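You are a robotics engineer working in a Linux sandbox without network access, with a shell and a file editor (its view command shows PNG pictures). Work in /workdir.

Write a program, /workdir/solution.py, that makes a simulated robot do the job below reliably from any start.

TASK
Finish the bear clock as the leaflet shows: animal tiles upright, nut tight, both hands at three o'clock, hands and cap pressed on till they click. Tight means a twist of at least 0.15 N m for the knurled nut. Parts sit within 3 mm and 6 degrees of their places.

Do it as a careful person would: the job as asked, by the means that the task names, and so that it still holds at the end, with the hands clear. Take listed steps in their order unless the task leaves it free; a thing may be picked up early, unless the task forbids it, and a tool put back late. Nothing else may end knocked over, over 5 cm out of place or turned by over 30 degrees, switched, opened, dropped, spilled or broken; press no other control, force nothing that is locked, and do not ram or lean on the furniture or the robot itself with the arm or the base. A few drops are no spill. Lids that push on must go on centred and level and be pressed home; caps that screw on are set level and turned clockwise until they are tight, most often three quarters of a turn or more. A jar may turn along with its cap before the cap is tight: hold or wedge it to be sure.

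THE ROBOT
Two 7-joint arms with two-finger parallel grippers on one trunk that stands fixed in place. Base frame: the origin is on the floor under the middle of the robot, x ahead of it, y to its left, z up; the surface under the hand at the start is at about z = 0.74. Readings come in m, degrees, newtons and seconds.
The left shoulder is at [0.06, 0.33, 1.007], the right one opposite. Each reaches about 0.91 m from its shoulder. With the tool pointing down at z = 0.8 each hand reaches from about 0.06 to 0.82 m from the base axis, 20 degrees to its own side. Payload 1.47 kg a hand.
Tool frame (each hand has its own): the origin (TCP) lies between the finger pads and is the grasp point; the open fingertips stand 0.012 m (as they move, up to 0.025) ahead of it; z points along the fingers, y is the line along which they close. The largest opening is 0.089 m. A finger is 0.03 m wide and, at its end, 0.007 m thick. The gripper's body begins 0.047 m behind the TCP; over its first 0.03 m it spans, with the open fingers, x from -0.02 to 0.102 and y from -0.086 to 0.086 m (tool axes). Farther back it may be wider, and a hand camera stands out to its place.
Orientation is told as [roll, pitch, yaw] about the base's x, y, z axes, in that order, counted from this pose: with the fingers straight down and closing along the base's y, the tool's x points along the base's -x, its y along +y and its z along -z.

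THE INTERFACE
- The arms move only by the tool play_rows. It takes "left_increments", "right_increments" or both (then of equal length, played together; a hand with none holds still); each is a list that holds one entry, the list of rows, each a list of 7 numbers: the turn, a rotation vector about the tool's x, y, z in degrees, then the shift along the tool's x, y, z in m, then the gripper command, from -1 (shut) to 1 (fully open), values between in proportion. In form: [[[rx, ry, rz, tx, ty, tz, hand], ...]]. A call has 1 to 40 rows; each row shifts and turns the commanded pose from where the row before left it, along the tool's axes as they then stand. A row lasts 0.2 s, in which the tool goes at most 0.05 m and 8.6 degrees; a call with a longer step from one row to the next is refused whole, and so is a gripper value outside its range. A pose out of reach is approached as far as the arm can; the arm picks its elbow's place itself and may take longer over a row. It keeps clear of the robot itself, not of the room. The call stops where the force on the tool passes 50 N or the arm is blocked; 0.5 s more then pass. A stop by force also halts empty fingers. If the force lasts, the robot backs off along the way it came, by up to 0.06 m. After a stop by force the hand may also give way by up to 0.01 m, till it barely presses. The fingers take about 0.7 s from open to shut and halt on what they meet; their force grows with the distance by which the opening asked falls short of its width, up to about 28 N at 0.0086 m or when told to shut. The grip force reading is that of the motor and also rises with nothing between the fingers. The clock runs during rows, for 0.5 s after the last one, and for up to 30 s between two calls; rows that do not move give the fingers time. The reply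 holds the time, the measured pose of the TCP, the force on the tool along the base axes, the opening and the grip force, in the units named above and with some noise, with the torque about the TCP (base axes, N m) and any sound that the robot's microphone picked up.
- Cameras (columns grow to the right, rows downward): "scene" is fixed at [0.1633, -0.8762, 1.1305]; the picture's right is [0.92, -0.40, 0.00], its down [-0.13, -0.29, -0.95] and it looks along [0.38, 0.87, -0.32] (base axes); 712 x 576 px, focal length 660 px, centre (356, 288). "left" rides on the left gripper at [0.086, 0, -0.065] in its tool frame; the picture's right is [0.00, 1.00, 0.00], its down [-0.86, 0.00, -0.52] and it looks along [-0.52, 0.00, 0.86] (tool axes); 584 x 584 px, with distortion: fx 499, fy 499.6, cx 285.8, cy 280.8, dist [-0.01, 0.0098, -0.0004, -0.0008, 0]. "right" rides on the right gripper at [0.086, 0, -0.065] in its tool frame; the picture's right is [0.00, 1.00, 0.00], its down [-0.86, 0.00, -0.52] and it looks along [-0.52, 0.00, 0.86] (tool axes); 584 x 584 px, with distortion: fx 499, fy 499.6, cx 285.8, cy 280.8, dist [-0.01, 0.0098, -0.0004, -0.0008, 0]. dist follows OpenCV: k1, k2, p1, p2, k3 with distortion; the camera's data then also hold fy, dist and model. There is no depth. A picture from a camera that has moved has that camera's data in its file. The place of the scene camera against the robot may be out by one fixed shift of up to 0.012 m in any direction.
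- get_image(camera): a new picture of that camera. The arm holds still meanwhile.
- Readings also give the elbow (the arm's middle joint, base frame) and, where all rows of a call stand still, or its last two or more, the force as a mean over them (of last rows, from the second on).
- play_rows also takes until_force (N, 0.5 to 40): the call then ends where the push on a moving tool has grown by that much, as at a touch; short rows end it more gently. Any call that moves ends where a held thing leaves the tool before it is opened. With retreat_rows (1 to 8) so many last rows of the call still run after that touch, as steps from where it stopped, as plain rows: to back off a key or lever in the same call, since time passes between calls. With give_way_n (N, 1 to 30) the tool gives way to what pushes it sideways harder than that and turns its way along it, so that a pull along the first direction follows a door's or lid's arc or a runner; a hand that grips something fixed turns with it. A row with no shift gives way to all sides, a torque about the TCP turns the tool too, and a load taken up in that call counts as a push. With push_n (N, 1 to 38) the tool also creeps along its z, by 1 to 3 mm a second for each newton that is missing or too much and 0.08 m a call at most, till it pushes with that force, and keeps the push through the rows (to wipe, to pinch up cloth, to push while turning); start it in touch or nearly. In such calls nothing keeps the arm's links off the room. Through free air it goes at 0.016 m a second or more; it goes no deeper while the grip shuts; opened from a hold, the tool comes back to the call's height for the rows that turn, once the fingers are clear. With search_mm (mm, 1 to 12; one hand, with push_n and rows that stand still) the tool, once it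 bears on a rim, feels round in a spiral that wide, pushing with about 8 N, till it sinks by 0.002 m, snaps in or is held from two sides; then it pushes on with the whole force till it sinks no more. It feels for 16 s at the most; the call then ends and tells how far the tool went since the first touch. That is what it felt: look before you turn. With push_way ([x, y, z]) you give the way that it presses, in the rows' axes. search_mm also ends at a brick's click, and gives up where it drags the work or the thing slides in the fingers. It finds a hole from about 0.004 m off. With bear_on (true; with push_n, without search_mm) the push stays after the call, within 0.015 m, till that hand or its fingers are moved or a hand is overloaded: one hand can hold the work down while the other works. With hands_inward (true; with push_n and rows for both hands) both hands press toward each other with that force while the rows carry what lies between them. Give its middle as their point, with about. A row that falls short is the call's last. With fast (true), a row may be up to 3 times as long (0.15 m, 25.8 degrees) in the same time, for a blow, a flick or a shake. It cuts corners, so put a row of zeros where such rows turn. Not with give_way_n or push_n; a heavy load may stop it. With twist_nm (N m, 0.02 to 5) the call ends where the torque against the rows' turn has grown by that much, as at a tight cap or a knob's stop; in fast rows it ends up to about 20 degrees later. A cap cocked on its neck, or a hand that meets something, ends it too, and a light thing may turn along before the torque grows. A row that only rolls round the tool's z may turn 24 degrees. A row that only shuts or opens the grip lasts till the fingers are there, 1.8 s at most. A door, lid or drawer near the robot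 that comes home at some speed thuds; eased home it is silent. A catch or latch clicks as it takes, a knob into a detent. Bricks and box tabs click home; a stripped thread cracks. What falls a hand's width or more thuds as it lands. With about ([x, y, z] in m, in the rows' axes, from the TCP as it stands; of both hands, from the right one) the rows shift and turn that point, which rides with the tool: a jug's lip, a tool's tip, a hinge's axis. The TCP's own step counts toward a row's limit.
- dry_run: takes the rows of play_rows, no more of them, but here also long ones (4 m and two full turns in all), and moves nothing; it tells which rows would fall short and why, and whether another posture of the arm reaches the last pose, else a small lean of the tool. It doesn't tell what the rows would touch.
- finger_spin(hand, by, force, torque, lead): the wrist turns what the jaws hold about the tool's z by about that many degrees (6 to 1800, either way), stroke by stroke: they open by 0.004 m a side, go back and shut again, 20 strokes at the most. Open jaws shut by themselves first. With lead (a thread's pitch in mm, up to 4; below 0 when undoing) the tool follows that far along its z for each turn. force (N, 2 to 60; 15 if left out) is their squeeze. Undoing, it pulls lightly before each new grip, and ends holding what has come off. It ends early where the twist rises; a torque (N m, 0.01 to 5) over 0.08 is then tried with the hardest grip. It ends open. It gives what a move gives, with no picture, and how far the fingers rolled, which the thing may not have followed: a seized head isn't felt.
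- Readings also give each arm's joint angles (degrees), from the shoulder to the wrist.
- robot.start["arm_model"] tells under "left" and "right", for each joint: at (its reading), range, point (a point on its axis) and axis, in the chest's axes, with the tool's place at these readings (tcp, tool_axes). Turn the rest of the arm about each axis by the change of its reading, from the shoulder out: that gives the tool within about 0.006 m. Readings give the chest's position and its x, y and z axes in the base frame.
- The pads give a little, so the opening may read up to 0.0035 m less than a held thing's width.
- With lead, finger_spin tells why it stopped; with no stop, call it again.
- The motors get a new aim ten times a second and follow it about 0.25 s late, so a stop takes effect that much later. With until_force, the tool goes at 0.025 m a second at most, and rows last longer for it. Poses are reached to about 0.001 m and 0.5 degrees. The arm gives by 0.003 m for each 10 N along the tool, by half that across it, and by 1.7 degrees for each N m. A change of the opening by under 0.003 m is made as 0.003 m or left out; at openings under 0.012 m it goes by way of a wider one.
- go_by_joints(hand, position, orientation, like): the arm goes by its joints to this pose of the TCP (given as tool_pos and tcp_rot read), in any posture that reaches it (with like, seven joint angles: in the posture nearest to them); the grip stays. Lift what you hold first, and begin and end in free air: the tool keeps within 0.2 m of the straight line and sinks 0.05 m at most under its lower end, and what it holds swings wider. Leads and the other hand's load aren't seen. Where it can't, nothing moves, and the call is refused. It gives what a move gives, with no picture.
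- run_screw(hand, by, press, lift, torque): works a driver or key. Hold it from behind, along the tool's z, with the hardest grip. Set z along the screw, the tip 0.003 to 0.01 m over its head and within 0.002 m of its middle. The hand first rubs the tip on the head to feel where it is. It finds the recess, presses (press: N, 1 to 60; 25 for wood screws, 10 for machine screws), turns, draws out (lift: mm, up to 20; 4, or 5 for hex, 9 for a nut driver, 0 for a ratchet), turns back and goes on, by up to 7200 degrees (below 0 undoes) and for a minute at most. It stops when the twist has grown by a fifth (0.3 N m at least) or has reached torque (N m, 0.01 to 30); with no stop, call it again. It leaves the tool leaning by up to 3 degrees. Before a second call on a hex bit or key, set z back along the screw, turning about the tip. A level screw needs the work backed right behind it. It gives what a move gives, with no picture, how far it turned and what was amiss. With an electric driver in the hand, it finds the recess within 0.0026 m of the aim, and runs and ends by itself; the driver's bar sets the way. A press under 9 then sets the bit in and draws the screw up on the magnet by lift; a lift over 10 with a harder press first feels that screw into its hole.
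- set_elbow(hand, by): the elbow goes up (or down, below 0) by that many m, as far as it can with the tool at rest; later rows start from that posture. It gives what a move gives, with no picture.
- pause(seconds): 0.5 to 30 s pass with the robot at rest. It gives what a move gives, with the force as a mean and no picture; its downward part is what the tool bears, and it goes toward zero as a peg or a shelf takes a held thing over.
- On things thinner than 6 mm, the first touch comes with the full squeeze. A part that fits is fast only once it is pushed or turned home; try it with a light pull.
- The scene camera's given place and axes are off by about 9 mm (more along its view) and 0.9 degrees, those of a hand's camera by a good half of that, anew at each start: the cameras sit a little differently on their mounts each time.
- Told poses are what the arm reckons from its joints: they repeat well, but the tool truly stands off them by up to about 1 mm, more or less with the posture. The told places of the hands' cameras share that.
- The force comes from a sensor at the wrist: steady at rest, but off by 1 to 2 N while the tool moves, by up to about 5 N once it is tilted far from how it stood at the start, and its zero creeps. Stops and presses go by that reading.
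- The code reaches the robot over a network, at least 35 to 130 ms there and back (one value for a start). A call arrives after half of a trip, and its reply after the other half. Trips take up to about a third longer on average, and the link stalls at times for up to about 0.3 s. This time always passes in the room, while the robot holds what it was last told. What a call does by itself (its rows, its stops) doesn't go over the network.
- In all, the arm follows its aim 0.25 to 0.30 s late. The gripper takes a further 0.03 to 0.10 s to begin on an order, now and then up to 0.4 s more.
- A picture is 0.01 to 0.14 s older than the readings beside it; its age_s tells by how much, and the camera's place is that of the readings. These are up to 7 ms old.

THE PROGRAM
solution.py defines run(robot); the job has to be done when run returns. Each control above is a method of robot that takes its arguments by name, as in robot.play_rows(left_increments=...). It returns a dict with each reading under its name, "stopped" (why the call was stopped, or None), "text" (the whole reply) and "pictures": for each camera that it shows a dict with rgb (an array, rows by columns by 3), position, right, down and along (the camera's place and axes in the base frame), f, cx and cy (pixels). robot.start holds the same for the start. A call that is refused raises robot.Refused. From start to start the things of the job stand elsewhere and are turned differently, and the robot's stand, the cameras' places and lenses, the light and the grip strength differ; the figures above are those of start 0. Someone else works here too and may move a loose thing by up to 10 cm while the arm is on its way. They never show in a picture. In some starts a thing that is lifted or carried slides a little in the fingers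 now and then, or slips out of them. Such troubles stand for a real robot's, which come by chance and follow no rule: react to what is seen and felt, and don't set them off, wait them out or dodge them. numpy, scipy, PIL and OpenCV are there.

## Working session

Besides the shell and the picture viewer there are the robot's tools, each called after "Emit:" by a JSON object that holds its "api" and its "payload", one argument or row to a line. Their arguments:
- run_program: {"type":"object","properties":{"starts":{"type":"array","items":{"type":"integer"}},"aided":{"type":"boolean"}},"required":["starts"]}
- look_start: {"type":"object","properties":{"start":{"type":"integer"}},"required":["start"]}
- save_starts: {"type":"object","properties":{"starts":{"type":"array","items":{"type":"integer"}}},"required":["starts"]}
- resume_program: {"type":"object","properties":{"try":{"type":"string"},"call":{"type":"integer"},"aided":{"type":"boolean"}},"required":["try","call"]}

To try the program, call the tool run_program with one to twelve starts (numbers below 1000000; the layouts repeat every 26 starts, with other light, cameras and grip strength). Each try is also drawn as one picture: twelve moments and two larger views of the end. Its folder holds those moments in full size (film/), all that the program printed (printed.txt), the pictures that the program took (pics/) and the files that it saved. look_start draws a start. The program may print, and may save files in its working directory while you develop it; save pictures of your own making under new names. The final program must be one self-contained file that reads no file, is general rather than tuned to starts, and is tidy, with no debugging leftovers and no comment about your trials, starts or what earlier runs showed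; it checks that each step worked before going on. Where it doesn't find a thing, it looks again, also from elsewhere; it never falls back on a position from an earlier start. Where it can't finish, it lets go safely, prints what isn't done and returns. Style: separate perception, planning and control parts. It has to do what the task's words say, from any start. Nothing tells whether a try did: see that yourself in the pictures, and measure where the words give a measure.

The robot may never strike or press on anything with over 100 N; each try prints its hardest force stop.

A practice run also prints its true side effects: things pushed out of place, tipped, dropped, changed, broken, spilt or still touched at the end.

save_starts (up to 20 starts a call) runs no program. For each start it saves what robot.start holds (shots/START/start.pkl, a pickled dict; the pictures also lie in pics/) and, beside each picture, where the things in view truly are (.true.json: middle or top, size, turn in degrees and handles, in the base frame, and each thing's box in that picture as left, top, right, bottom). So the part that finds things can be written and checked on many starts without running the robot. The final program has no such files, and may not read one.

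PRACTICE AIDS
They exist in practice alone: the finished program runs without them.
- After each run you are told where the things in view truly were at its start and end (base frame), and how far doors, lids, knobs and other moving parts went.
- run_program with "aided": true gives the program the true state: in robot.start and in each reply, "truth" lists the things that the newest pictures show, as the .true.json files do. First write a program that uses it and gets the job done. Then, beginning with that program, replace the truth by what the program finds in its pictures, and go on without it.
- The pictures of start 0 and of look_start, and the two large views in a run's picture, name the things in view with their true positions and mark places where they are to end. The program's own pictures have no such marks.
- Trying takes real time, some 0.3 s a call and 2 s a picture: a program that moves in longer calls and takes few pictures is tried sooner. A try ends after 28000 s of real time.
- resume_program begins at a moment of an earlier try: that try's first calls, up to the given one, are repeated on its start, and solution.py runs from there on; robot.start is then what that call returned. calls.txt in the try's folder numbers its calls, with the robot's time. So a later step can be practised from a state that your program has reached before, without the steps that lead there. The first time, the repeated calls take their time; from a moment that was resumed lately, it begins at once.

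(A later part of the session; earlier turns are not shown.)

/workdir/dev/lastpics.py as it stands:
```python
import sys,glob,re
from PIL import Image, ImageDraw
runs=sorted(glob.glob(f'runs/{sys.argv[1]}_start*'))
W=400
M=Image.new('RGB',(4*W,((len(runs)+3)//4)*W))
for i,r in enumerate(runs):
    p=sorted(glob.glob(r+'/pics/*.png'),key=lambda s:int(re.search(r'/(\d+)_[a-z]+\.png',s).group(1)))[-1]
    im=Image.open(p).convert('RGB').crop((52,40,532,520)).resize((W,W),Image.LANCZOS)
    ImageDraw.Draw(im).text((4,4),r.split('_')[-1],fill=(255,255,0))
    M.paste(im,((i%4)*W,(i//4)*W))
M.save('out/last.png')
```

Emit:
{"api": "run_program", "payload": {
  "starts": [2033,2034,2035,2036,2037,2038,2039,2040,2041,2042,2043,2044]
}}

```text
start 2033: the program ran to its end; ended at 830 s after 393 calls; force stops 0; side effects: none; picture: runs/048_start2033/film.png
truly, at the start (base frame, m): cow hour tile middle [0.482, 0.125, 0.747], turned -81.0 degrees; flower tile middle [0.463, -0.132, 0.747], turned -150.0 degrees; flower tile middle [0.547, 0.227, 0.747], turned -159.0 degrees; hen hour tile middle [0.499, -0.256, 0.747], turned 22.0 degrees; flower tile middle [0.748, 0.253, 0.747], turned 132.0 degrees; piglet hour tile middle [0.75, -0.159, 0.747], turned -35.0 degrees; flower tile middle [0.655, 0.288, 0.747], turned -13.0 degrees; flower tile middle [0.618, -0.122, 0.747], turned 120.0 degrees; panda hour tile middle [0.812, 0.229, 0.747], turned -127.0 degrees; flower tile middle [0.702, -0.214, 0.747], turned 152.0 degrees; flower tile middle [0.736, 0.352, 0.747], turned -165.0 degrees; flower tile middle [0.843, -0.236, 0.747], turned 74.0 degrees; rosette middle [0.432, 0.42, 0.744], turned -176.0 degrees; knurled nut middle [0.682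, 0.417, 0.746], turned -43.0 degrees; short clock hand middle [0.708, -0.348, 0.745], turned 114.0 degrees; long clock hand middle [0.848, -0.313, 0.745], turned 144.0 degrees
truly, at the end (base frame, m): cow hour tile middle [0.681, -0.046, 0.772], turned -90.0 degrees; flower tile middle [0.629, -0.032, 0.772], turned -180.0 degrees; flower tile middle [0.59, 0.111, 0.772], turned -180.0 degrees; hen hour tile middle [0.786, 0.059, 0.772], turned -90.0 degrees; flower tile middle [0.629, 0.15, 0.772], turned 90.0 degrees; piglet hour tile middle [0.576, 0.059, 0.772], turned -90.0 degrees; flower tile middle [0.591, 0.006, 0.772], turned 0.0 degrees; flower tile middle [0.734, -0.032, 0.772], turned 91.0 degrees; panda hour tile middle [0.681, 0.164, 0.772], turned -90.0 degrees; flower tile middle [0.772, 0.007, 0.772], turned -180.0 degrees; flower tile middle [0.733, 0.15, 0.772], turned 180.0 degrees; flower tile middle [0.772, 0.112, 0.772], turned 90.0 degrees; rosette middle [0.681, 0.06, 0.774], turned 135.0 degrees; knurled nut middle [0.681, 0.059, 0.785], turned -80.0 degrees; short clock hand middle [0.681, 0.038, 0.797], turned -89.0 degrees; long clock hand middle [0.714, 0.058, 0.808], turned -91.0 degrees
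short hand: it slipped out of the fingers
The clock is finished.

start 2034: the program ran to its end; ended at 656 s after 332 calls; force stops 0; side effects: none; picture: runs/048_start2034/film.png
truly, at the start (base frame, m): cow hour tile middle [0.503, 0.215, 0.747], turned 5.0 degrees; flower tile middle [0.656, -0.063, 0.747], turned 121.0 degrees; flower tile middle [0.597, 0.421, 0.747], turned 88.0 degrees; hen hour tile middle [0.548, -0.103, 0.747], turned 148.0 degrees; flower tile middle [0.668, 0.295, 0.747], turned 28.0 degrees; piglet hour tile middle [0.715, -0.084, 0.747], turned -147.0 degrees; flower tile middle [0.57, 0.345, 0.747], turned 35.0 degrees; flower tile middle [0.585, -0.18, 0.747], turned -50.0 degrees; panda hour tile middle [0.802, 0.298, 0.747], turned -67.0 degrees; flower tile middle [0.802, -0.112, 0.747], turned -40.0 degrees; flower tile middle [0.741, 0.309, 0.747], turned -81.0 degrees; flower tile middle [0.641, -0.15, 0.747], turned -102.0 degrees; rosette middle [0.679, 0.378, 0.744], turned 120.0 degrees; knurled nut middle [0.652, 0.523, 0.746], turned 166.0 degrees; short clock hand middle [0.635, -0.245, 0.745], turned 99.0 degrees; long clock hand middle [0.719, -0.165, 0.745], turned -12.0 degrees
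truly, at the end (base frame, m): cow hour tile middle [0.682, 0.003, 0.772], turned -90.0 degrees; flower tile middle [0.63, 0.018, 0.772], turned 90.0 degrees; flower tile middle [0.591, 0.161, 0.772], turned 90.0 degrees; hen hour tile middle [0.787, 0.108, 0.772], turned -90.0 degrees; flower tile middle [0.629, 0.2, 0.772], turned 0.0 degrees; piglet hour tile middle [0.577, 0.109, 0.772], turned -90.0 degrees; flower tile middle [0.773, 0.161, 0.772], turned 90.0 degrees; flower tile middle [0.734, 0.018, 0.772], turned 1.0 degrees; panda hour tile middle [0.682, 0.214, 0.772], turned -90.0 degrees; flower tile middle [0.772, 0.056, 0.772], turned -90.0 degrees; flower tile middle [0.735, 0.199, 0.772], turned -90.0 degrees; flower tile middle [0.591, 0.057, 0.772], turned -91.0 degrees; rosette middle [0.681, 0.109, 0.774], turned 90.0 degrees; knurled nut middle [0.682, 0.109, 0.785], turned 98.0 degrees; short clock hand middle [0.682, 0.088, 0.797], turned -89.0 degrees; long clock hand middle [0.715, 0.109, 0.808], turned -89.0 degrees
rosette: it no longer lies as it did
rosette: it no longer lies as it did
The clock is finished.

start 2035: the program ran to its end; ended at 918 s after 394 calls; force stops 0; side effects: none; picture: runs/048_start2035/film.png
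truly, at the start (base frame, m): cow hour tile middle [0.512, 0.069, 0.747], turned -120.0 degrees; flower tile middle [0.512, -0.163, 0.747], turned -171.0 degrees; flower tile middle [0.575, 0.24, 0.747], turned -27.0 degrees; hen hour tile middle [0.531, -0.258, 0.747], turned -86.0 degrees; flower tile middle [0.653, 0.136, 0.747], turned -63.0 degrees; piglet hour tile middle [0.659, -0.212, 0.747], turned -65.0 degrees; flower tile middle [0.559, 0.166, 0.747], turned -111.0 degrees; flower tile middle [0.682, -0.308, 0.747], turned -55.0 degrees; panda hour tile middle [0.735, 0.132, 0.747], turned -118.0 degrees; flower tile middle [0.738, -0.229, 0.747], turned 60.0 degrees; flower tile middle [0.839, 0.21, 0.747], turned -165.0 degrees; flower tile middle [0.794, -0.245, 0.747], turned -28.0 degrees; rosette middle [0.586, 0.409, 0.744], turned -136.0 degrees; knurled nut middle [0.727, 0.406, 0.746], turned 24.0 degrees; short clock hand middle [0.475, -0.43, 0.745], turned -69.0 degrees; long clock hand middle [0.622, -0.401, 0.745], turned 133.0 degrees
truly, at the end (base frame, m): cow hour tile middle [0.682, -0.148, 0.772], turned -90.0 degrees; flower tile middle [0.63, -0.134, 0.772], turned -180.0 degrees; flower tile middle [0.59, 0.01, 0.772], turned -90.0 degrees; hen hour tile middle [0.787, -0.043, 0.772], turned -90.0 degrees; flower tile middle [0.629, 0.048, 0.772], turned -90.0 degrees; piglet hour tile middle [0.577, -0.043, 0.772], turned -90.0 degrees; flower tile middle [0.591, -0.096, 0.772], turned -90.0 degrees; flower tile middle [0.735, -0.133, 0.772], turned 0.0 degrees; panda hour tile middle [0.682, 0.063, 0.772], turned -90.0 degrees; flower tile middle [0.772, -0.094, 0.772], turned 90.0 degrees; flower tile middle [0.734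, 0.048, 0.772], turned 180.0 degrees; flower tile middle [0.773, 0.01, 0.772], turned 0.0 degrees; rosette middle [0.682, -0.043, 0.774], turned -180.0 degrees; knurled nut middle [0.682, -0.043, 0.785], turned -54.0 degrees; short clock hand middle [0.681, -0.064, 0.797], turned -90.0 degrees; long clock hand middle [0.715, -0.042, 0.808], turned -89.0 degrees
The clock is finished.

start 2036: the program ran to its end; ended at 812 s after 395 calls; force stops 0; side effects: none; picture: runs/048_start2036/film.png
truly, at the start (base frame, m): cow hour tile middle [0.617, 0.229, 0.747], turned 36.0 degrees; flower tile middle [0.512, -0.056, 0.747], turned -139.0 degrees; flower tile middle [0.469, 0.285, 0.747], turned -106.0 degrees; hen hour tile middle [0.658, -0.253, 0.747], turned -16.0 degrees; flower tile middle [0.713, 0.236, 0.747], turned 2.0 degrees; piglet hour tile middle [0.576, -0.14, 0.747], turned -96.0 degrees; flower tile middle [0.667, 0.33, 0.747], turned -116.0 degrees; flower tile middle [0.69, -0.191, 0.747], turned -96.0 degrees; panda hour tile middle [0.73, 0.293, 0.747], turned -147.0 degrees; flower tile middle [0.764, -0.175, 0.747], turned 180.0 degrees; flower tile middle [0.84, 0.363, 0.747], turned -161.0 degrees; flower tile middle [0.913, -0.227, 0.747], turned 78.0 degrees; rosette middle [0.698, 0.464, 0.744], turned -33.0 degrees; knurled nut middle [0.783, 0.278, 0.746], turned -153.0 degrees; short clock hand middle [0.705, -0.385, 0.745], turned -3.0 degrees; long clock hand middle [0.739, -0.273, 0.745], turned -149.0 degrees
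truly, at the end (base frame, m): cow hour tile middle [0.683, -0.047, 0.772], turned -90.0 degrees; flower tile middle [0.63, -0.033, 0.772], turned -180.0 degrees; flower tile middle [0.593, 0.11, 0.772], turned -90.0 degrees; hen hour tile middle [0.788, 0.058, 0.772], turned -90.0 degrees; flower tile middle [0.631, 0.149, 0.772], turned 0.0 degrees; piglet hour tile middle [0.578, 0.058, 0.772], turned -90.0 degrees; flower tile middle [0.592, 0.006, 0.772], turned 180.0 degrees; flower tile middle [0.736, -0.032, 0.772], turned -90.0 degrees; panda hour tile middle [0.683, 0.163, 0.772], turned -90.0 degrees; flower tile middle [0.774, 0.006, 0.772], turned 90.0 degrees; flower tile middle [0.736, 0.149, 0.772], turned -180.0 degrees; flower tile middle [0.774, 0.111, 0.772], turned 90.0 degrees; rosette middle [0.683, 0.058, 0.774], turned -90.0 degrees; knurled nut middle [0.683, 0.058, 0.785], turned -174.0 degrees; short clock hand middle [0.683, 0.037, 0.797], turned -90.0 degrees; long clock hand middle [0.716, 0.058, 0.808], turned -89.0 degrees
hen tile: the fingers closed to 0 mm
The clock is finished.

start 2037: the program ran to its end; ended at 1419 s after 568 calls; force stops 0; side effects: none; picture: runs/048_start2037/film.png
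truly, at the start (base frame, m): cow hour tile middle [0.549, 0.156, 0.747], turned 105.0 degrees; flower tile middle [0.411, 0.179, 0.747], turned 43.0 degrees; hen hour tile middle [0.565, -0.278, 0.747], turned 29.0 degrees; flower tile middle [0.637, 0.131, 0.747], turned -86.0 degrees; piglet hour tile middle [0.57, -0.223, 0.747], turned -28.0 degrees; flower tile middle [0.463, 0.094, 0.747], turned -173.0 degrees; flower tile middle [0.638, -0.26, 0.747], turned -111.0 degrees; panda hour tile middle [0.658, 0.195, 0.747], turned 104.0 degrees; flower tile middle [0.743, -0.253, 0.747], turned -26.0 degrees; flower tile middle [0.686, 0.136, 0.747], turned -22.0 degrees; flower tile middle [0.727, -0.308, 0.747], turned -125.0 degrees; rosette middle [0.6, 0.275, 0.744], turned -63.0 degrees; knurled nut middle [0.58, 0.351, 0.746], turned -13.0 degrees; short clock hand middle [0.616, -0.408, 0.745], turned -147.0 degrees; long clock hand middle [0.722, -0.383, 0.745], turned -48.0 degrees; centre cap middle [0.759, 0.139, 0.746], turned 166.0 degrees
truly, at the end (base frame, m): cow hour tile middle [0.599, -0.075, 0.784], turned -34.0 degrees; flower tile middle [0.581, -0.133, 0.772], turned -90.0 degrees; flower tile middle [0.542, 0.011, 0.772], turned 0.0 degrees; hen hour tile middle [0.738, -0.041, 0.772], turned -90.0 degrees; flower tile middle [0.58, 0.049, 0.772], turned -90.0 degrees; piglet hour tile middle [0.723, -0.254, 0.747], turned 87.0 degrees; flower tile middle [0.542, -0.094, 0.772], turned 180.0 degrees; flower tile middle [0.685, -0.132, 0.772], turned -90.0 degrees; panda hour tile middle [0.633, 0.063, 0.772], turned -90.0 degrees; flower tile middle [0.724, -0.094, 0.772], turned 0.0 degrees; flower tile middle [0.685, 0.05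, 0.772], turned 0.0 degrees; flower tile middle [0.723, 0.011, 0.772], turned -90.0 degrees; rosette middle [0.632, -0.042, 0.774], turned -90.0 degrees; knurled nut middle [0.633, -0.042, 0.785], turned -84.0 degrees; short clock hand middle [0.633, -0.063, 0.797], turned -90.0 degrees; long clock hand middle [0.666, -0.04, 0.808], turned -88.0 degrees
cow tile: it slipped out of the fingers
A view is left out: there is no clear way for the left arm
A view is left out: there is no clear way for the left arm
piglet tile: it does not sit in its place
Not done: cow tile, piglet tile

start 2038: the program ran to its end; ended at 632 s after 301 calls; force stops 0; side effects: none; picture: runs/048_start2038/film.png
truly, at the start (base frame, m): cow hour tile middle [0.447, 0.192, 0.747], turned 107.0 degrees; flower tile middle [0.555, -0.22, 0.747], turned 75.0 degrees; flower tile middle [0.574, 0.231, 0.747], turned -125.0 degrees; hen hour tile middle [0.438, -0.215, 0.747], turned -32.0 degrees; flower tile middle [0.666, 0.275, 0.747], turned 73.0 degrees; piglet hour tile middle [0.612, -0.135, 0.747], turned -31.0 degrees; flower tile middle [0.588, 0.382, 0.747], turned 170.0 degrees; flower tile middle [0.649, -0.193, 0.747], turned -49.0 degrees; panda hour tile middle [0.862, 0.26, 0.747], turned 43.0 degrees; flower tile middle [0.757, -0.132, 0.747], turned -70.0 degrees; flower tile middle [0.8, 0.327, 0.747], turned -16.0 degrees; flower tile middle [0.717, -0.21, 0.747], turned 39.0 degrees; rosette middle [0.443, 0.289, 0.744], turned 29.0 degrees; knurled nut middle [0.748, 0.534, 0.746], turned -163.0 degrees; short clock hand middle [0.584, -0.323, 0.745], turned -122.0 degrees; long clock hand middle [0.748, -0.349, 0.745], turned 177.0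 degrees
truly, at the end (base frame, m): cow hour tile middle [0.634, -0.046, 0.772], turned -90.0 degrees; flower tile middle [0.581, -0.032, 0.772], turned 90.0 degrees; flower tile middle [0.543, 0.111, 0.772], turned 180.0 degrees; hen hour tile middle [0.739, 0.058, 0.772], turned -90.0 degrees; flower tile middle [0.581, 0.15, 0.772], turned 90.0 degrees; piglet hour tile middle [0.529, 0.059, 0.772], turned -90.0 degrees; flower tile middle [0.724, 0.111, 0.772], turned 180.0 degrees; flower tile middle [0.686, -0.031, 0.772], turned -1.0 degrees; panda hour tile middle [0.634, 0.164, 0.772], turned -90.0 degrees; flower tile middle [0.724, 0.007, 0.772], turned -90.0 degrees; flower tile middle [0.686, 0.15, 0.772], turned 0.0 degrees; flower tile middle [0.542, 0.007, 0.772], turned 90.0 degrees; rosette middle [0.633, 0.059, 0.774], turned 0.0 degrees; knurled nut middle [0.633, 0.059, 0.785], turned 126.0 degrees; short clock hand middle [0.633, 0.038, 0.797], turned -90.0 degrees; long clock hand middle [0.666, 0.06, 0.808], turned -89.0 degrees
The clock is finished.

start 2039: the program ran to its end; ended at 726 s after 340 calls; force stops 0; side effects: none; picture: runs/048_start2039/film.png
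truly, at the start (base frame, m): cow hour tile middle [0.471, 0.229, 0.747], turned -100.0 degrees; flower tile middle [0.521, -0.175, 0.747], turned 103.0 degrees; flower tile middle [0.437, 0.307, 0.747], turned 100.0 degrees; hen hour tile middle [0.527, -0.259, 0.747], turned -179.0 degrees; flower tile middle [0.634, 0.238, 0.747], turned -95.0 degrees; piglet hour tile middle [0.557, -0.12, 0.747], turned -56.0 degrees; flower tile middle [0.616, 0.377, 0.747], turned 71.0 degrees; flower tile middle [0.633, -0.18, 0.747], turned 13.0 degrees; panda hour tile middle [0.687, 0.26, 0.747], turned -8.0 degrees; flower tile middle [0.64, -0.128, 0.747], turned -110.0 degrees; flower tile middle [0.609, 0.302, 0.747], turned -63.0 degrees; flower tile middle [0.723, -0.202, 0.747], turned -98.0 degrees; rosette middle [0.544, 0.383, 0.744], turned 5.0 degrees; knurled nut middle [0.553, 0.506, 0.746], turned -102.0 degrees; short clock hand middle [0.527, -0.367, 0.745], turned 151.0 degrees; long clock hand middle [0.706, -0.307, 0.745], turned -103.0 degrees
truly, at the end (base frame, m): cow hour tile middle [0.582, -0.047, 0.772], turned -90.0 degrees; flower tile middle [0.53, -0.033, 0.772], turned 90.0 degrees; flower tile middle [0.491, 0.11, 0.772], turned 90.0 degrees; hen hour tile middle [0.687, 0.058, 0.772], turned -90.0 degrees; flower tile middle [0.529, 0.149, 0.772], turned -90.0 degrees; piglet hour tile middle [0.477, 0.058, 0.772], turned -90.0 degrees; flower tile middle [0.673, 0.111, 0.772], turned 90.0 degrees; flower tile middle [0.635, -0.033, 0.772], turned 0.0 degrees; panda hour tile middle [0.582, 0.162, 0.772], turned -90.0 degrees; flower tile middle [0.673, 0.005, 0.772], turned -90.0 degrees; flower tile middle [0.635, 0.148, 0.772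], turned -90.0 degrees; flower tile middle [0.492, 0.005, 0.772], turned -90.0 degrees; rosette middle [0.582, 0.057, 0.774], turned -45.0 degrees; knurled nut middle [0.582, 0.058, 0.785], turned -177.0 degrees; short clock hand middle [0.582, 0.037, 0.797], turned -90.0 degrees; long clock hand middle [0.615, 0.059, 0.808], turned -88.0 degrees
The clock is finished.

start 2040: the program ran to its end; ended at 646 s after 314 calls; force stops 0; side effects: none; picture: runs/048_start2040/film.png
truly, at the start (base frame, m): cow hour tile middle [0.577, 0.252, 0.747], turned 148.0 degrees; flower tile middle [0.464, -0.093, 0.747], turned -64.0 degrees; flower tile middle [0.414, 0.23, 0.747], turned 56.0 degrees; hen hour tile middle [0.555, -0.116, 0.747], turned -84.0 degrees; flower tile middle [0.741, 0.228, 0.747], turned 96.0 degrees; piglet hour tile middle [0.607, -0.155, 0.747], turned 27.0 degrees; flower tile middle [0.517, 0.397, 0.747], turned -89.0 degrees; flower tile middle [0.625, -0.228, 0.747], turned -69.0 degrees; panda hour tile middle [0.632, 0.264, 0.747], turned -109.0 degrees; flower tile middle [0.691, -0.137, 0.747], turned 59.0 degrees; flower tile middle [0.732, 0.295, 0.747], turned 1.0 degrees; flower tile middle [0.756, -0.231, 0.747], turned -80.0 degrees; rosette middle [0.894, 0.362, 0.744], turned 95.0 degrees; knurled nut middle [0.606, 0.508, 0.746], turned -71.0 degrees; short clock hand middle [0.556, -0.209, 0.745], turned 11.0 degrees; long clock hand middle [0.601, -0.407, 0.745], turned -158.0 degrees
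truly, at the end (base frame, m): cow hour tile middle [0.633, -0.046, 0.772], turned -90.0 degrees; flower tile middle [0.581, -0.032, 0.772], turned -90.0 degrees; flower tile middle [0.542, 0.11, 0.772], turned 90.0 degrees; hen hour tile middle [0.738, 0.058, 0.772], turned -90.0 degrees; flower tile middle [0.58, 0.149, 0.772], turned 90.0 degrees; piglet hour tile middle [0.528, 0.058, 0.772], turned -90.0 degrees; flower tile middle [0.724, 0.111, 0.772], turned -90.0 degrees; flower tile middle [0.685, -0.032, 0.772], turned -90.0 degrees; panda hour tile middle [0.633, 0.163, 0.772], turned -90.0 degrees; flower tile middle [0.724, 0.006, 0.772], turned 90.0 degrees; flower tile middle [0.685, 0.149, 0.772], turned 0.0 degrees; flower tile middle [0.542, 0.006, 0.772], turned -90.0 degrees; rosette middle [0.633, 0.058, 0.774], turned 45.0 degrees; knurled nut middle [0.633, 0.058, 0.785], turned -145.0 degrees; short clock hand middle [0.633, 0.037, 0.797], turned -90.0 degrees; long clock hand middle [0.666, 0.059, 0.808], turned -88.0 degrees
piglet tile: the fingers closed to 0 mm
The clock is finished.

start 2041: the program ran to its end; ended at 727 s after 376 calls; force stops 0; side effects: none; picture: runs/048_start2041/film.png
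truly, at the start (base frame, m): cow hour tile middle [0.598, 0.085, 0.747], turned 148.0 degrees; flower tile middle [0.554, -0.258, 0.747], turned 89.0 degrees; flower tile middle [0.508, 0.138, 0.747], turned -44.0 degrees; hen hour tile middle [0.616, -0.321, 0.747], turned -57.0 degrees; flower tile middle [0.725, 0.077, 0.747], turned -83.0 degrees; piglet hour tile middle [0.761, -0.276, 0.747], turned -97.0 degrees; flower tile middle [0.598, 0.186, 0.747], turned -142.0 degrees; flower tile middle [0.553, -0.394, 0.747], turned -108.0 degrees; panda hour tile middle [0.672, 0.143, 0.747], turned -96.0 degrees; flower tile middle [0.814, -0.267, 0.747], turned 117.0 degrees; flower tile middle [0.703, 0.234, 0.747], turned -158.0 degrees; flower tile middle [0.789, -0.373, 0.747], turned -104.0 degrees; rosette middle [0.509, 0.259, 0.744], turned -154.0 degrees; knurled nut middle [0.692, 0.366, 0.746], turned 87.0 degrees; short clock hand middle [0.705, -0.375, 0.745], turned -155.0 degrees; long clock hand middle [0.634, -0.447, 0.745], turned 136.0 degrees
truly, at the end (base frame, m): cow hour tile middle [0.682, -0.196, 0.772], turned -90.0 degrees; flower tile middle [0.63, -0.182, 0.772], turned 90.0 degrees; flower tile middle [0.592, -0.039, 0.772], turned -90.0 degrees; hen hour tile middle [0.788, -0.091, 0.772], turned -90.0 degrees; flower tile middle [0.63, 0.0, 0.772], turned -90.0 degrees; piglet hour tile middle [0.578, -0.091, 0.772], turned -90.0 degrees; flower tile middle [0.774, -0.039, 0.772], turned 180.0 degrees; flower tile middle [0.735, -0.182, 0.772], turned -90.0 degrees; panda hour tile middle [0.683, 0.014, 0.772], turned -90.0 degrees; flower tile middle [0.774, -0.144, 0.772], turned 90.0 degrees; flower tile middle [0.736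, 0.0, 0.772], turned 180.0 degrees; flower tile middle [0.591, -0.143, 0.772], turned -90.0 degrees; rosette middle [0.683, -0.091, 0.774], turned 180.0 degrees; knurled nut middle [0.683, -0.091, 0.785], turned -25.0 degrees; short clock hand middle [0.683, -0.112, 0.797], turned -90.0 degrees; long clock hand middle [0.716, -0.09, 0.808], turned -88.0 degrees
panda tile: it has slid in the fingers
panda tile: it has slid in the fingers
hen tile: it no longer lies as it did
hen tile: it no longer lies as it did
The clock is finished.

start 2042: the program ran to its end; ended at 683 s after 312 calls; force stops 0; side effects: none; picture: runs/048_start2042/film.png
truly, at the start (base frame, m): cow hour tile middle [0.482, 0.13, 0.747], turned -75.0 degrees; flower tile middle [0.439, -0.08, 0.747], turned -41.0 degrees; flower tile middle [0.453, 0.24, 0.747], turned -63.0 degrees; hen hour tile middle [0.484, -0.255, 0.747], turned -160.0 degrees; flower tile middle [0.568, 0.161, 0.747], turned 151.0 degrees; piglet hour tile middle [0.544, -0.231, 0.747], turned -80.0 degrees; flower tile middle [0.613, 0.25, 0.747], turned 168.0 degrees; flower tile middle [0.634, -0.276, 0.747], turned -68.0 degrees; panda hour tile middle [0.639, 0.154, 0.747], turned -161.0 degrees; flower tile middle [0.686, -0.212, 0.747], turned -22.0 degrees; flower tile middle [0.725, 0.149, 0.747], turned -88.0 degrees; flower tile middle [0.747, -0.3, 0.747], turned 179.0 degrees; rosette middle [0.628, 0.401, 0.744], turned 8.0 degrees; knurled nut middle [0.703, 0.283, 0.746], turned -33.0 degrees; short clock hand middle [0.489, -0.39, 0.745], turned -71.0 degrees; long clock hand middle [0.562, -0.384, 0.745], turned 127.0 degrees
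truly, at the end (base frame, m): cow hour tile middle [0.633, -0.147, 0.772], turned -90.0 degrees; flower tile middle [0.58, -0.132, 0.772], turned -90.0 degrees; flower tile middle [0.542, 0.011, 0.772], turned -90.0 degrees; hen hour tile middle [0.738, -0.042, 0.772], turned -90.0 degrees; flower tile middle [0.58, 0.049, 0.772], turned 180.0 degrees; piglet hour tile middle [0.528, -0.042, 0.772], turned -90.0 degrees; flower tile middle [0.724, 0.011, 0.772], turned 89.0 degrees; flower tile middle [0.685, -0.133, 0.772], turned -90.0 degrees; panda hour tile middle [0.633, 0.063, 0.772], turned -90.0 degrees; flower tile middle [0.724, -0.094, 0.772], turned 0.0 degrees; flower tile middle [0.686, 0.049, 0.772], turned -90.0 degrees; flower tile middle [0.543, -0.095, 0.772], turned 179.0 degrees; rosette middle [0.633, -0.042, 0.774], turned -45.0 degrees; knurled nut middle [0.633, -0.042, 0.785], turned -86.0 degrees; short clock hand middle [0.633, -0.063, 0.797], turned -90.0 degrees; long clock hand middle [0.666, -0.04, 0.808], turned -88.0 degrees
panda tile: it no longer lies as it did
The clock is finished.

start 2043: the program ran to its end; ended at 582 s after 281 calls; force stops 0; side effects: none; picture: runs/048_start2043/film.png
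truly, at the start (base frame, m): cow hour tile middle [0.425, 0.147, 0.747], turned -59.0 degrees; flower tile middle [0.457, -0.091, 0.747], turned -119.0 degrees; flower tile middle [0.431, 0.277, 0.747], turned -176.0 degrees; hen hour tile middle [0.465, -0.157, 0.747], turned 149.0 degrees; flower tile middle [0.641, 0.296, 0.747], turned -108.0 degrees; piglet hour tile middle [0.749, -0.117, 0.747], turned -94.0 degrees; flower tile middle [0.559, 0.325, 0.747], turned -98.0 degrees; flower tile middle [0.567, -0.154, 0.747], turned -107.0 degrees; panda hour tile middle [0.567, 0.261, 0.747], turned -17.0 degrees; flower tile middle [0.69, -0.159, 0.747], turned -38.0 degrees; flower tile middle [0.769, 0.239, 0.747], turned -112.0 degrees; flower tile middle [0.764, -0.286, 0.747], turned 115.0 degrees; rosette middle [0.752, 0.482, 0.744], turned -21.0 degrees; knurled nut middle [0.597, 0.441, 0.746], turned -85.0 degrees; short clock hand middle [0.529, -0.263, 0.745], turned 58.0 degrees; long clock hand middle [0.711, -0.288, 0.745], turned 9.0 degrees
truly, at the end (base frame, m): cow hour tile middle [0.633, -0.047, 0.772], turned -90.0 degrees; flower tile middle [0.58, -0.032, 0.772], turned -90.0 degrees; flower tile middle [0.542, 0.111, 0.772], turned -180.0 degrees; hen hour tile middle [0.738, 0.059, 0.772], turned -90.0 degrees; flower tile middle [0.581, 0.15, 0.772], turned -90.0 degrees; piglet hour tile middle [0.527, 0.059, 0.772], turned -90.0 degrees; flower tile middle [0.542, 0.006, 0.772], turned -90.0 degrees; flower tile middle [0.686, -0.032, 0.772], turned -90.0 degrees; panda hour tile middle [0.633, 0.164, 0.772], turned -90.0 degrees; flower tile middle [0.724, 0.007, 0.772], turned 0.0 degrees; flower tile middle [0.686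, 0.149, 0.772], turned -90.0 degrees; flower tile middle [0.724, 0.111, 0.772], turned -180.0 degrees; rosette middle [0.633, 0.058, 0.774], turned -45.0 degrees; knurled nut middle [0.633, 0.059, 0.785], turned -151.0 degrees; short clock hand middle [0.633, 0.038, 0.797], turned -90.0 degrees; long clock hand middle [0.666, 0.059, 0.808], turned -89.0 degrees
The clock is finished.

start 2044: the program ran to its end; ended at 649 s after 331 calls; force stops 0; side effects: none; picture: runs/048_start2044/film.png
truly, at the start (base frame, m): cow hour tile middle [0.41, 0.136, 0.747], turned -144.0 degrees; flower tile middle [0.346, -0.055, 0.747], turned -129.0 degrees; flower tile middle [0.517, 0.39, 0.747], turned -166.0 degrees; hen hour tile middle [0.486, -0.132, 0.747], turned -32.0 degrees; flower tile middle [0.484, 0.249, 0.747], turned 28.0 degrees; piglet hour tile middle [0.636, -0.209, 0.747], turned 180.0 degrees; flower tile middle [0.584, 0.276, 0.747], turned -80.0 degrees; flower tile middle [0.582, -0.148, 0.747], turned 30.0 degrees; panda hour tile middle [0.641, 0.295, 0.747], turned -126.0 degrees; flower tile middle [0.687, -0.152, 0.747], turned 89.0 degrees; flower tile middle [0.73, 0.225, 0.747], turned 92.0 degrees; flower tile middle [0.789, -0.199, 0.747], turned -71.0 degrees; rosette middle [0.407, 0.29, 0.744], turned 85.0 degrees; knurled nut middle [0.631, 0.466, 0.746], turned -120.0 degrees; short clock hand middle [0.547, -0.424, 0.745], turned 4.0 degrees; long clock hand middle [0.719, -0.275, 0.745], turned 76.0 degrees
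truly, at the end (base frame, m): hen hour tile middle [0.688, 0.058, 0.772], turned -90.0 degrees; flower tile middle [0.636, -0.033, 0.772], turned 0.0 degrees; flower tile middle [0.674, 0.006, 0.772], turned 89.0 degrees; centre cap middle [0.583, 0.058, 0.819], turned -110.0 degrees
The clock is finished.
```

```bash
cd /workdir && python dev/lastpics.py 048; md5sum solution.py; cat runs/045_*/printed.txt runs/048_*/printed.txt | sed 's/^[^:]*: //' | sort | uniq -c
```

```text
a4f1d55d3a41e335bc20b52b776ec58d  solution.py
     23 The clock is finished.
      1 cow tile, piglet tile
      1 it does not sit in its place
      3 it has slid in the fingers
      7 it no longer lies as it did
      3 it slipped out of the fingers
      5 the fingers closed to 0 mm
      2 there is no clear way for the left arm
```

View /workdir/out/last.png

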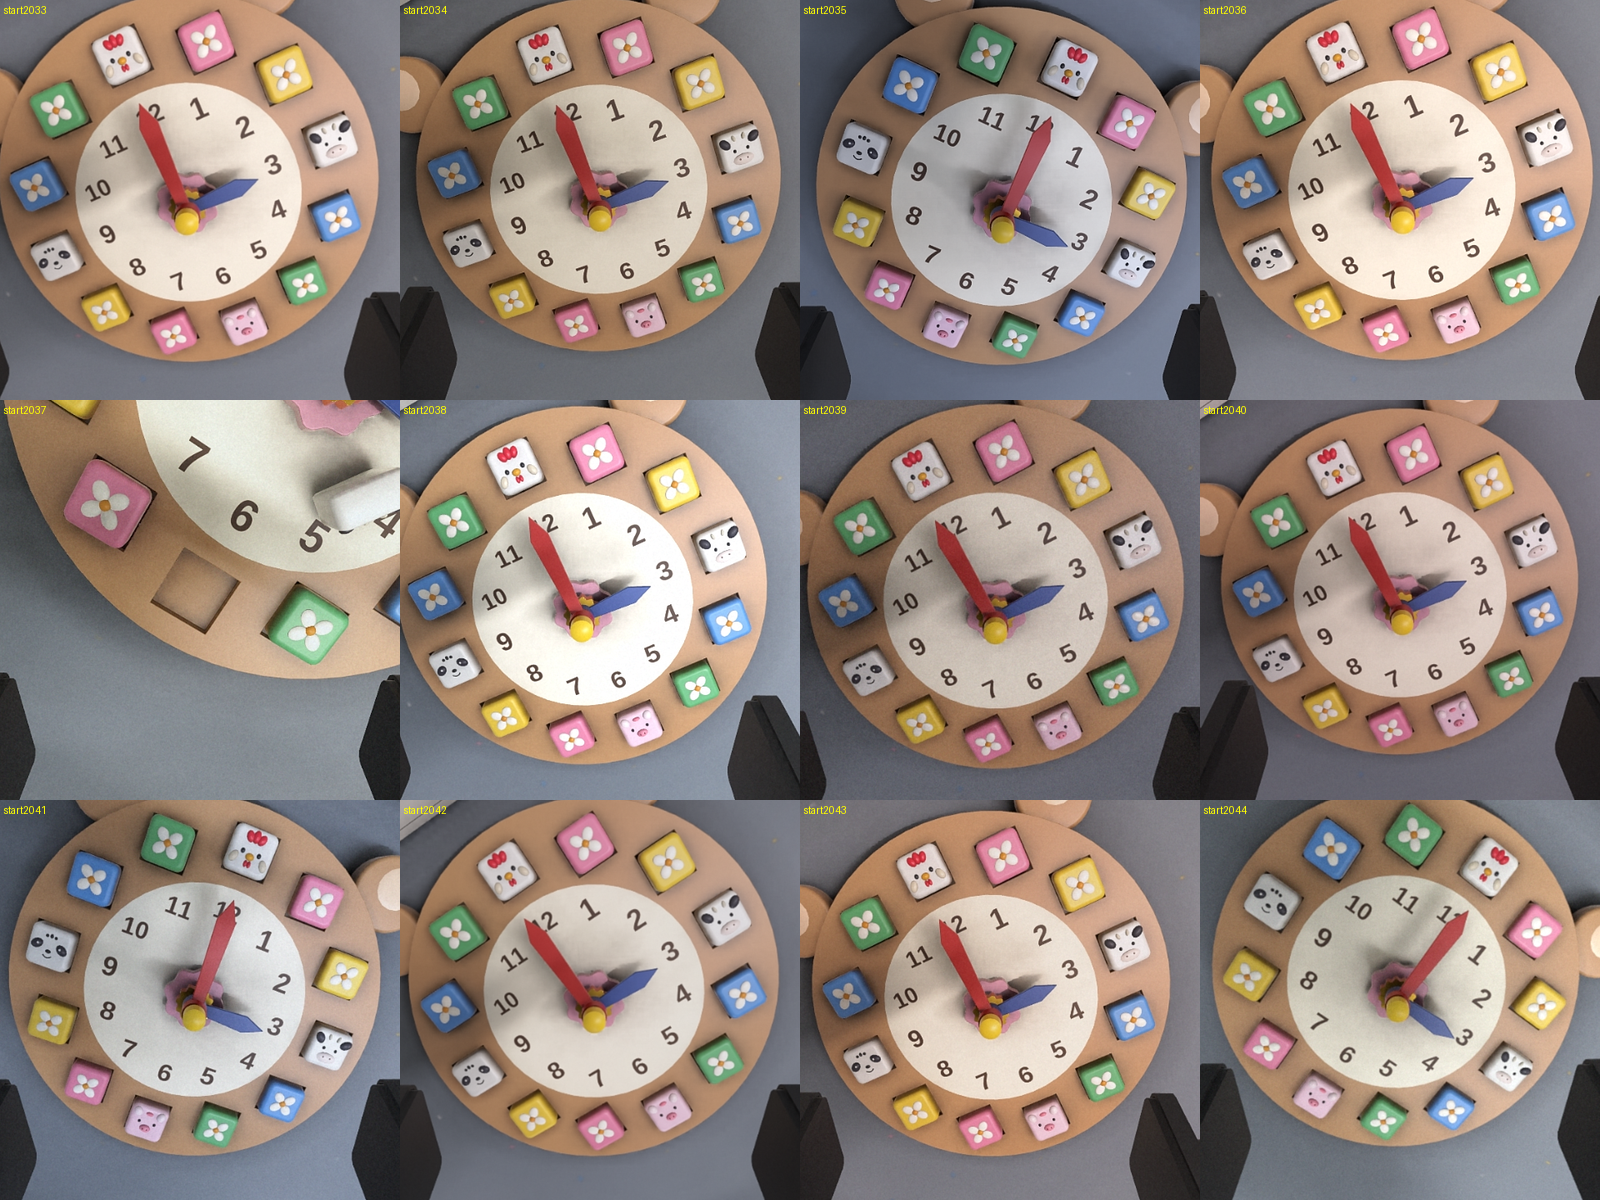

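```bash
cd /workdir; md5sum solution.py dev/final_4.py; cat runs/048_start2037/printed.txt; ls runs/048_start2037; wc -l runs/048_start2037/calls.txt; head -30 runs/048_start2037/calls.txt; cat dev/pv.py
```

```text
a4f1d55d3a41e335bc20b52b776ec58d  solution.py
a4f1d55d3a41e335bc20b52b776ec58d  dev/final_4.py
cow tile: it slipped out of the fingers
A view is left out: there is no clear way for the left arm
A view is left out: there is no clear way for the left arm
piglet tile: it does not sit in its place
Not done: cow tile, piglet tile
calls.txt
film
film.png
pics
printed.txt
solution.py
568 runs/048_start2037/calls.txt
1 1.1 s go_by_joints
2 2.6 s go_by_joints
3 3.6 s go_by_joints
4 5.3 s go_by_joints
5 8.6 s go_by_joints
6 8.7 s get_image
7 12.0 s go_by_joints
8 12.1 s get_image
9 15.4 s go_by_joints
10 15.5 s get_image
11 18.8 s go_by_joints
12 18.9 s get_image
13 22.2 s go_by_joints
14 22.3 s get_image
15 24.4 s go_by_joints
16 24.5 s get_image
17 26.5 s go_by_joints
18 26.6 s get_image
19 28.4 s go_by_joints
20 32.2 s go_by_joints
21 32.3 s get_image
22 35.5 s go_by_joints
23 35.6 s get_image
24 38.9 s go_by_joints
25 39.0 s get_image
26 42.3 s go_by_joints
27 42.4 s get_image
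28 45.9 s go_by_joints
29 45.9 s get_image
30 47.9 s go_by_joints
import sys,glob,cv2,numpy as np,re
run=sys.argv[1]; a,n=int(sys.argv[2]),int(sys.argv[3]); cols=int(sys.argv[4]); sc=float(sys.argv[5])
calls=[l.split() for l in open(run+'/calls.txt')]; gi=[int(c[0]) for c in calls if c[-1]=='get_image']
fs=[f for f in sorted(glob.glob(run+'/pics/*.png')) if not f.split('/')[-1].startswith('000')]
assert len(fs)==len(gi),(len(fs),len(gi))
ims=[]
for c,f in [(c,f) for c,f in zip(gi,fs) if c>=a][:n]:
    im=cv2.resize(cv2.imread(f),None,fx=sc,fy=sc,interpolation=cv2.INTER_AREA); cv2.putText(im,f'#{c} {f.split("/")[-1][:-4]}',(4,18),0,.6,(0,255,255),2); ims.append(im)
while len(ims)%cols: ims.append(ims[0]*0)
cv2.imwrite('out/a.png',np.vstack([np.hstack(ims[i:i+cols]) for i in range(0,len(ims),cols)]))
```

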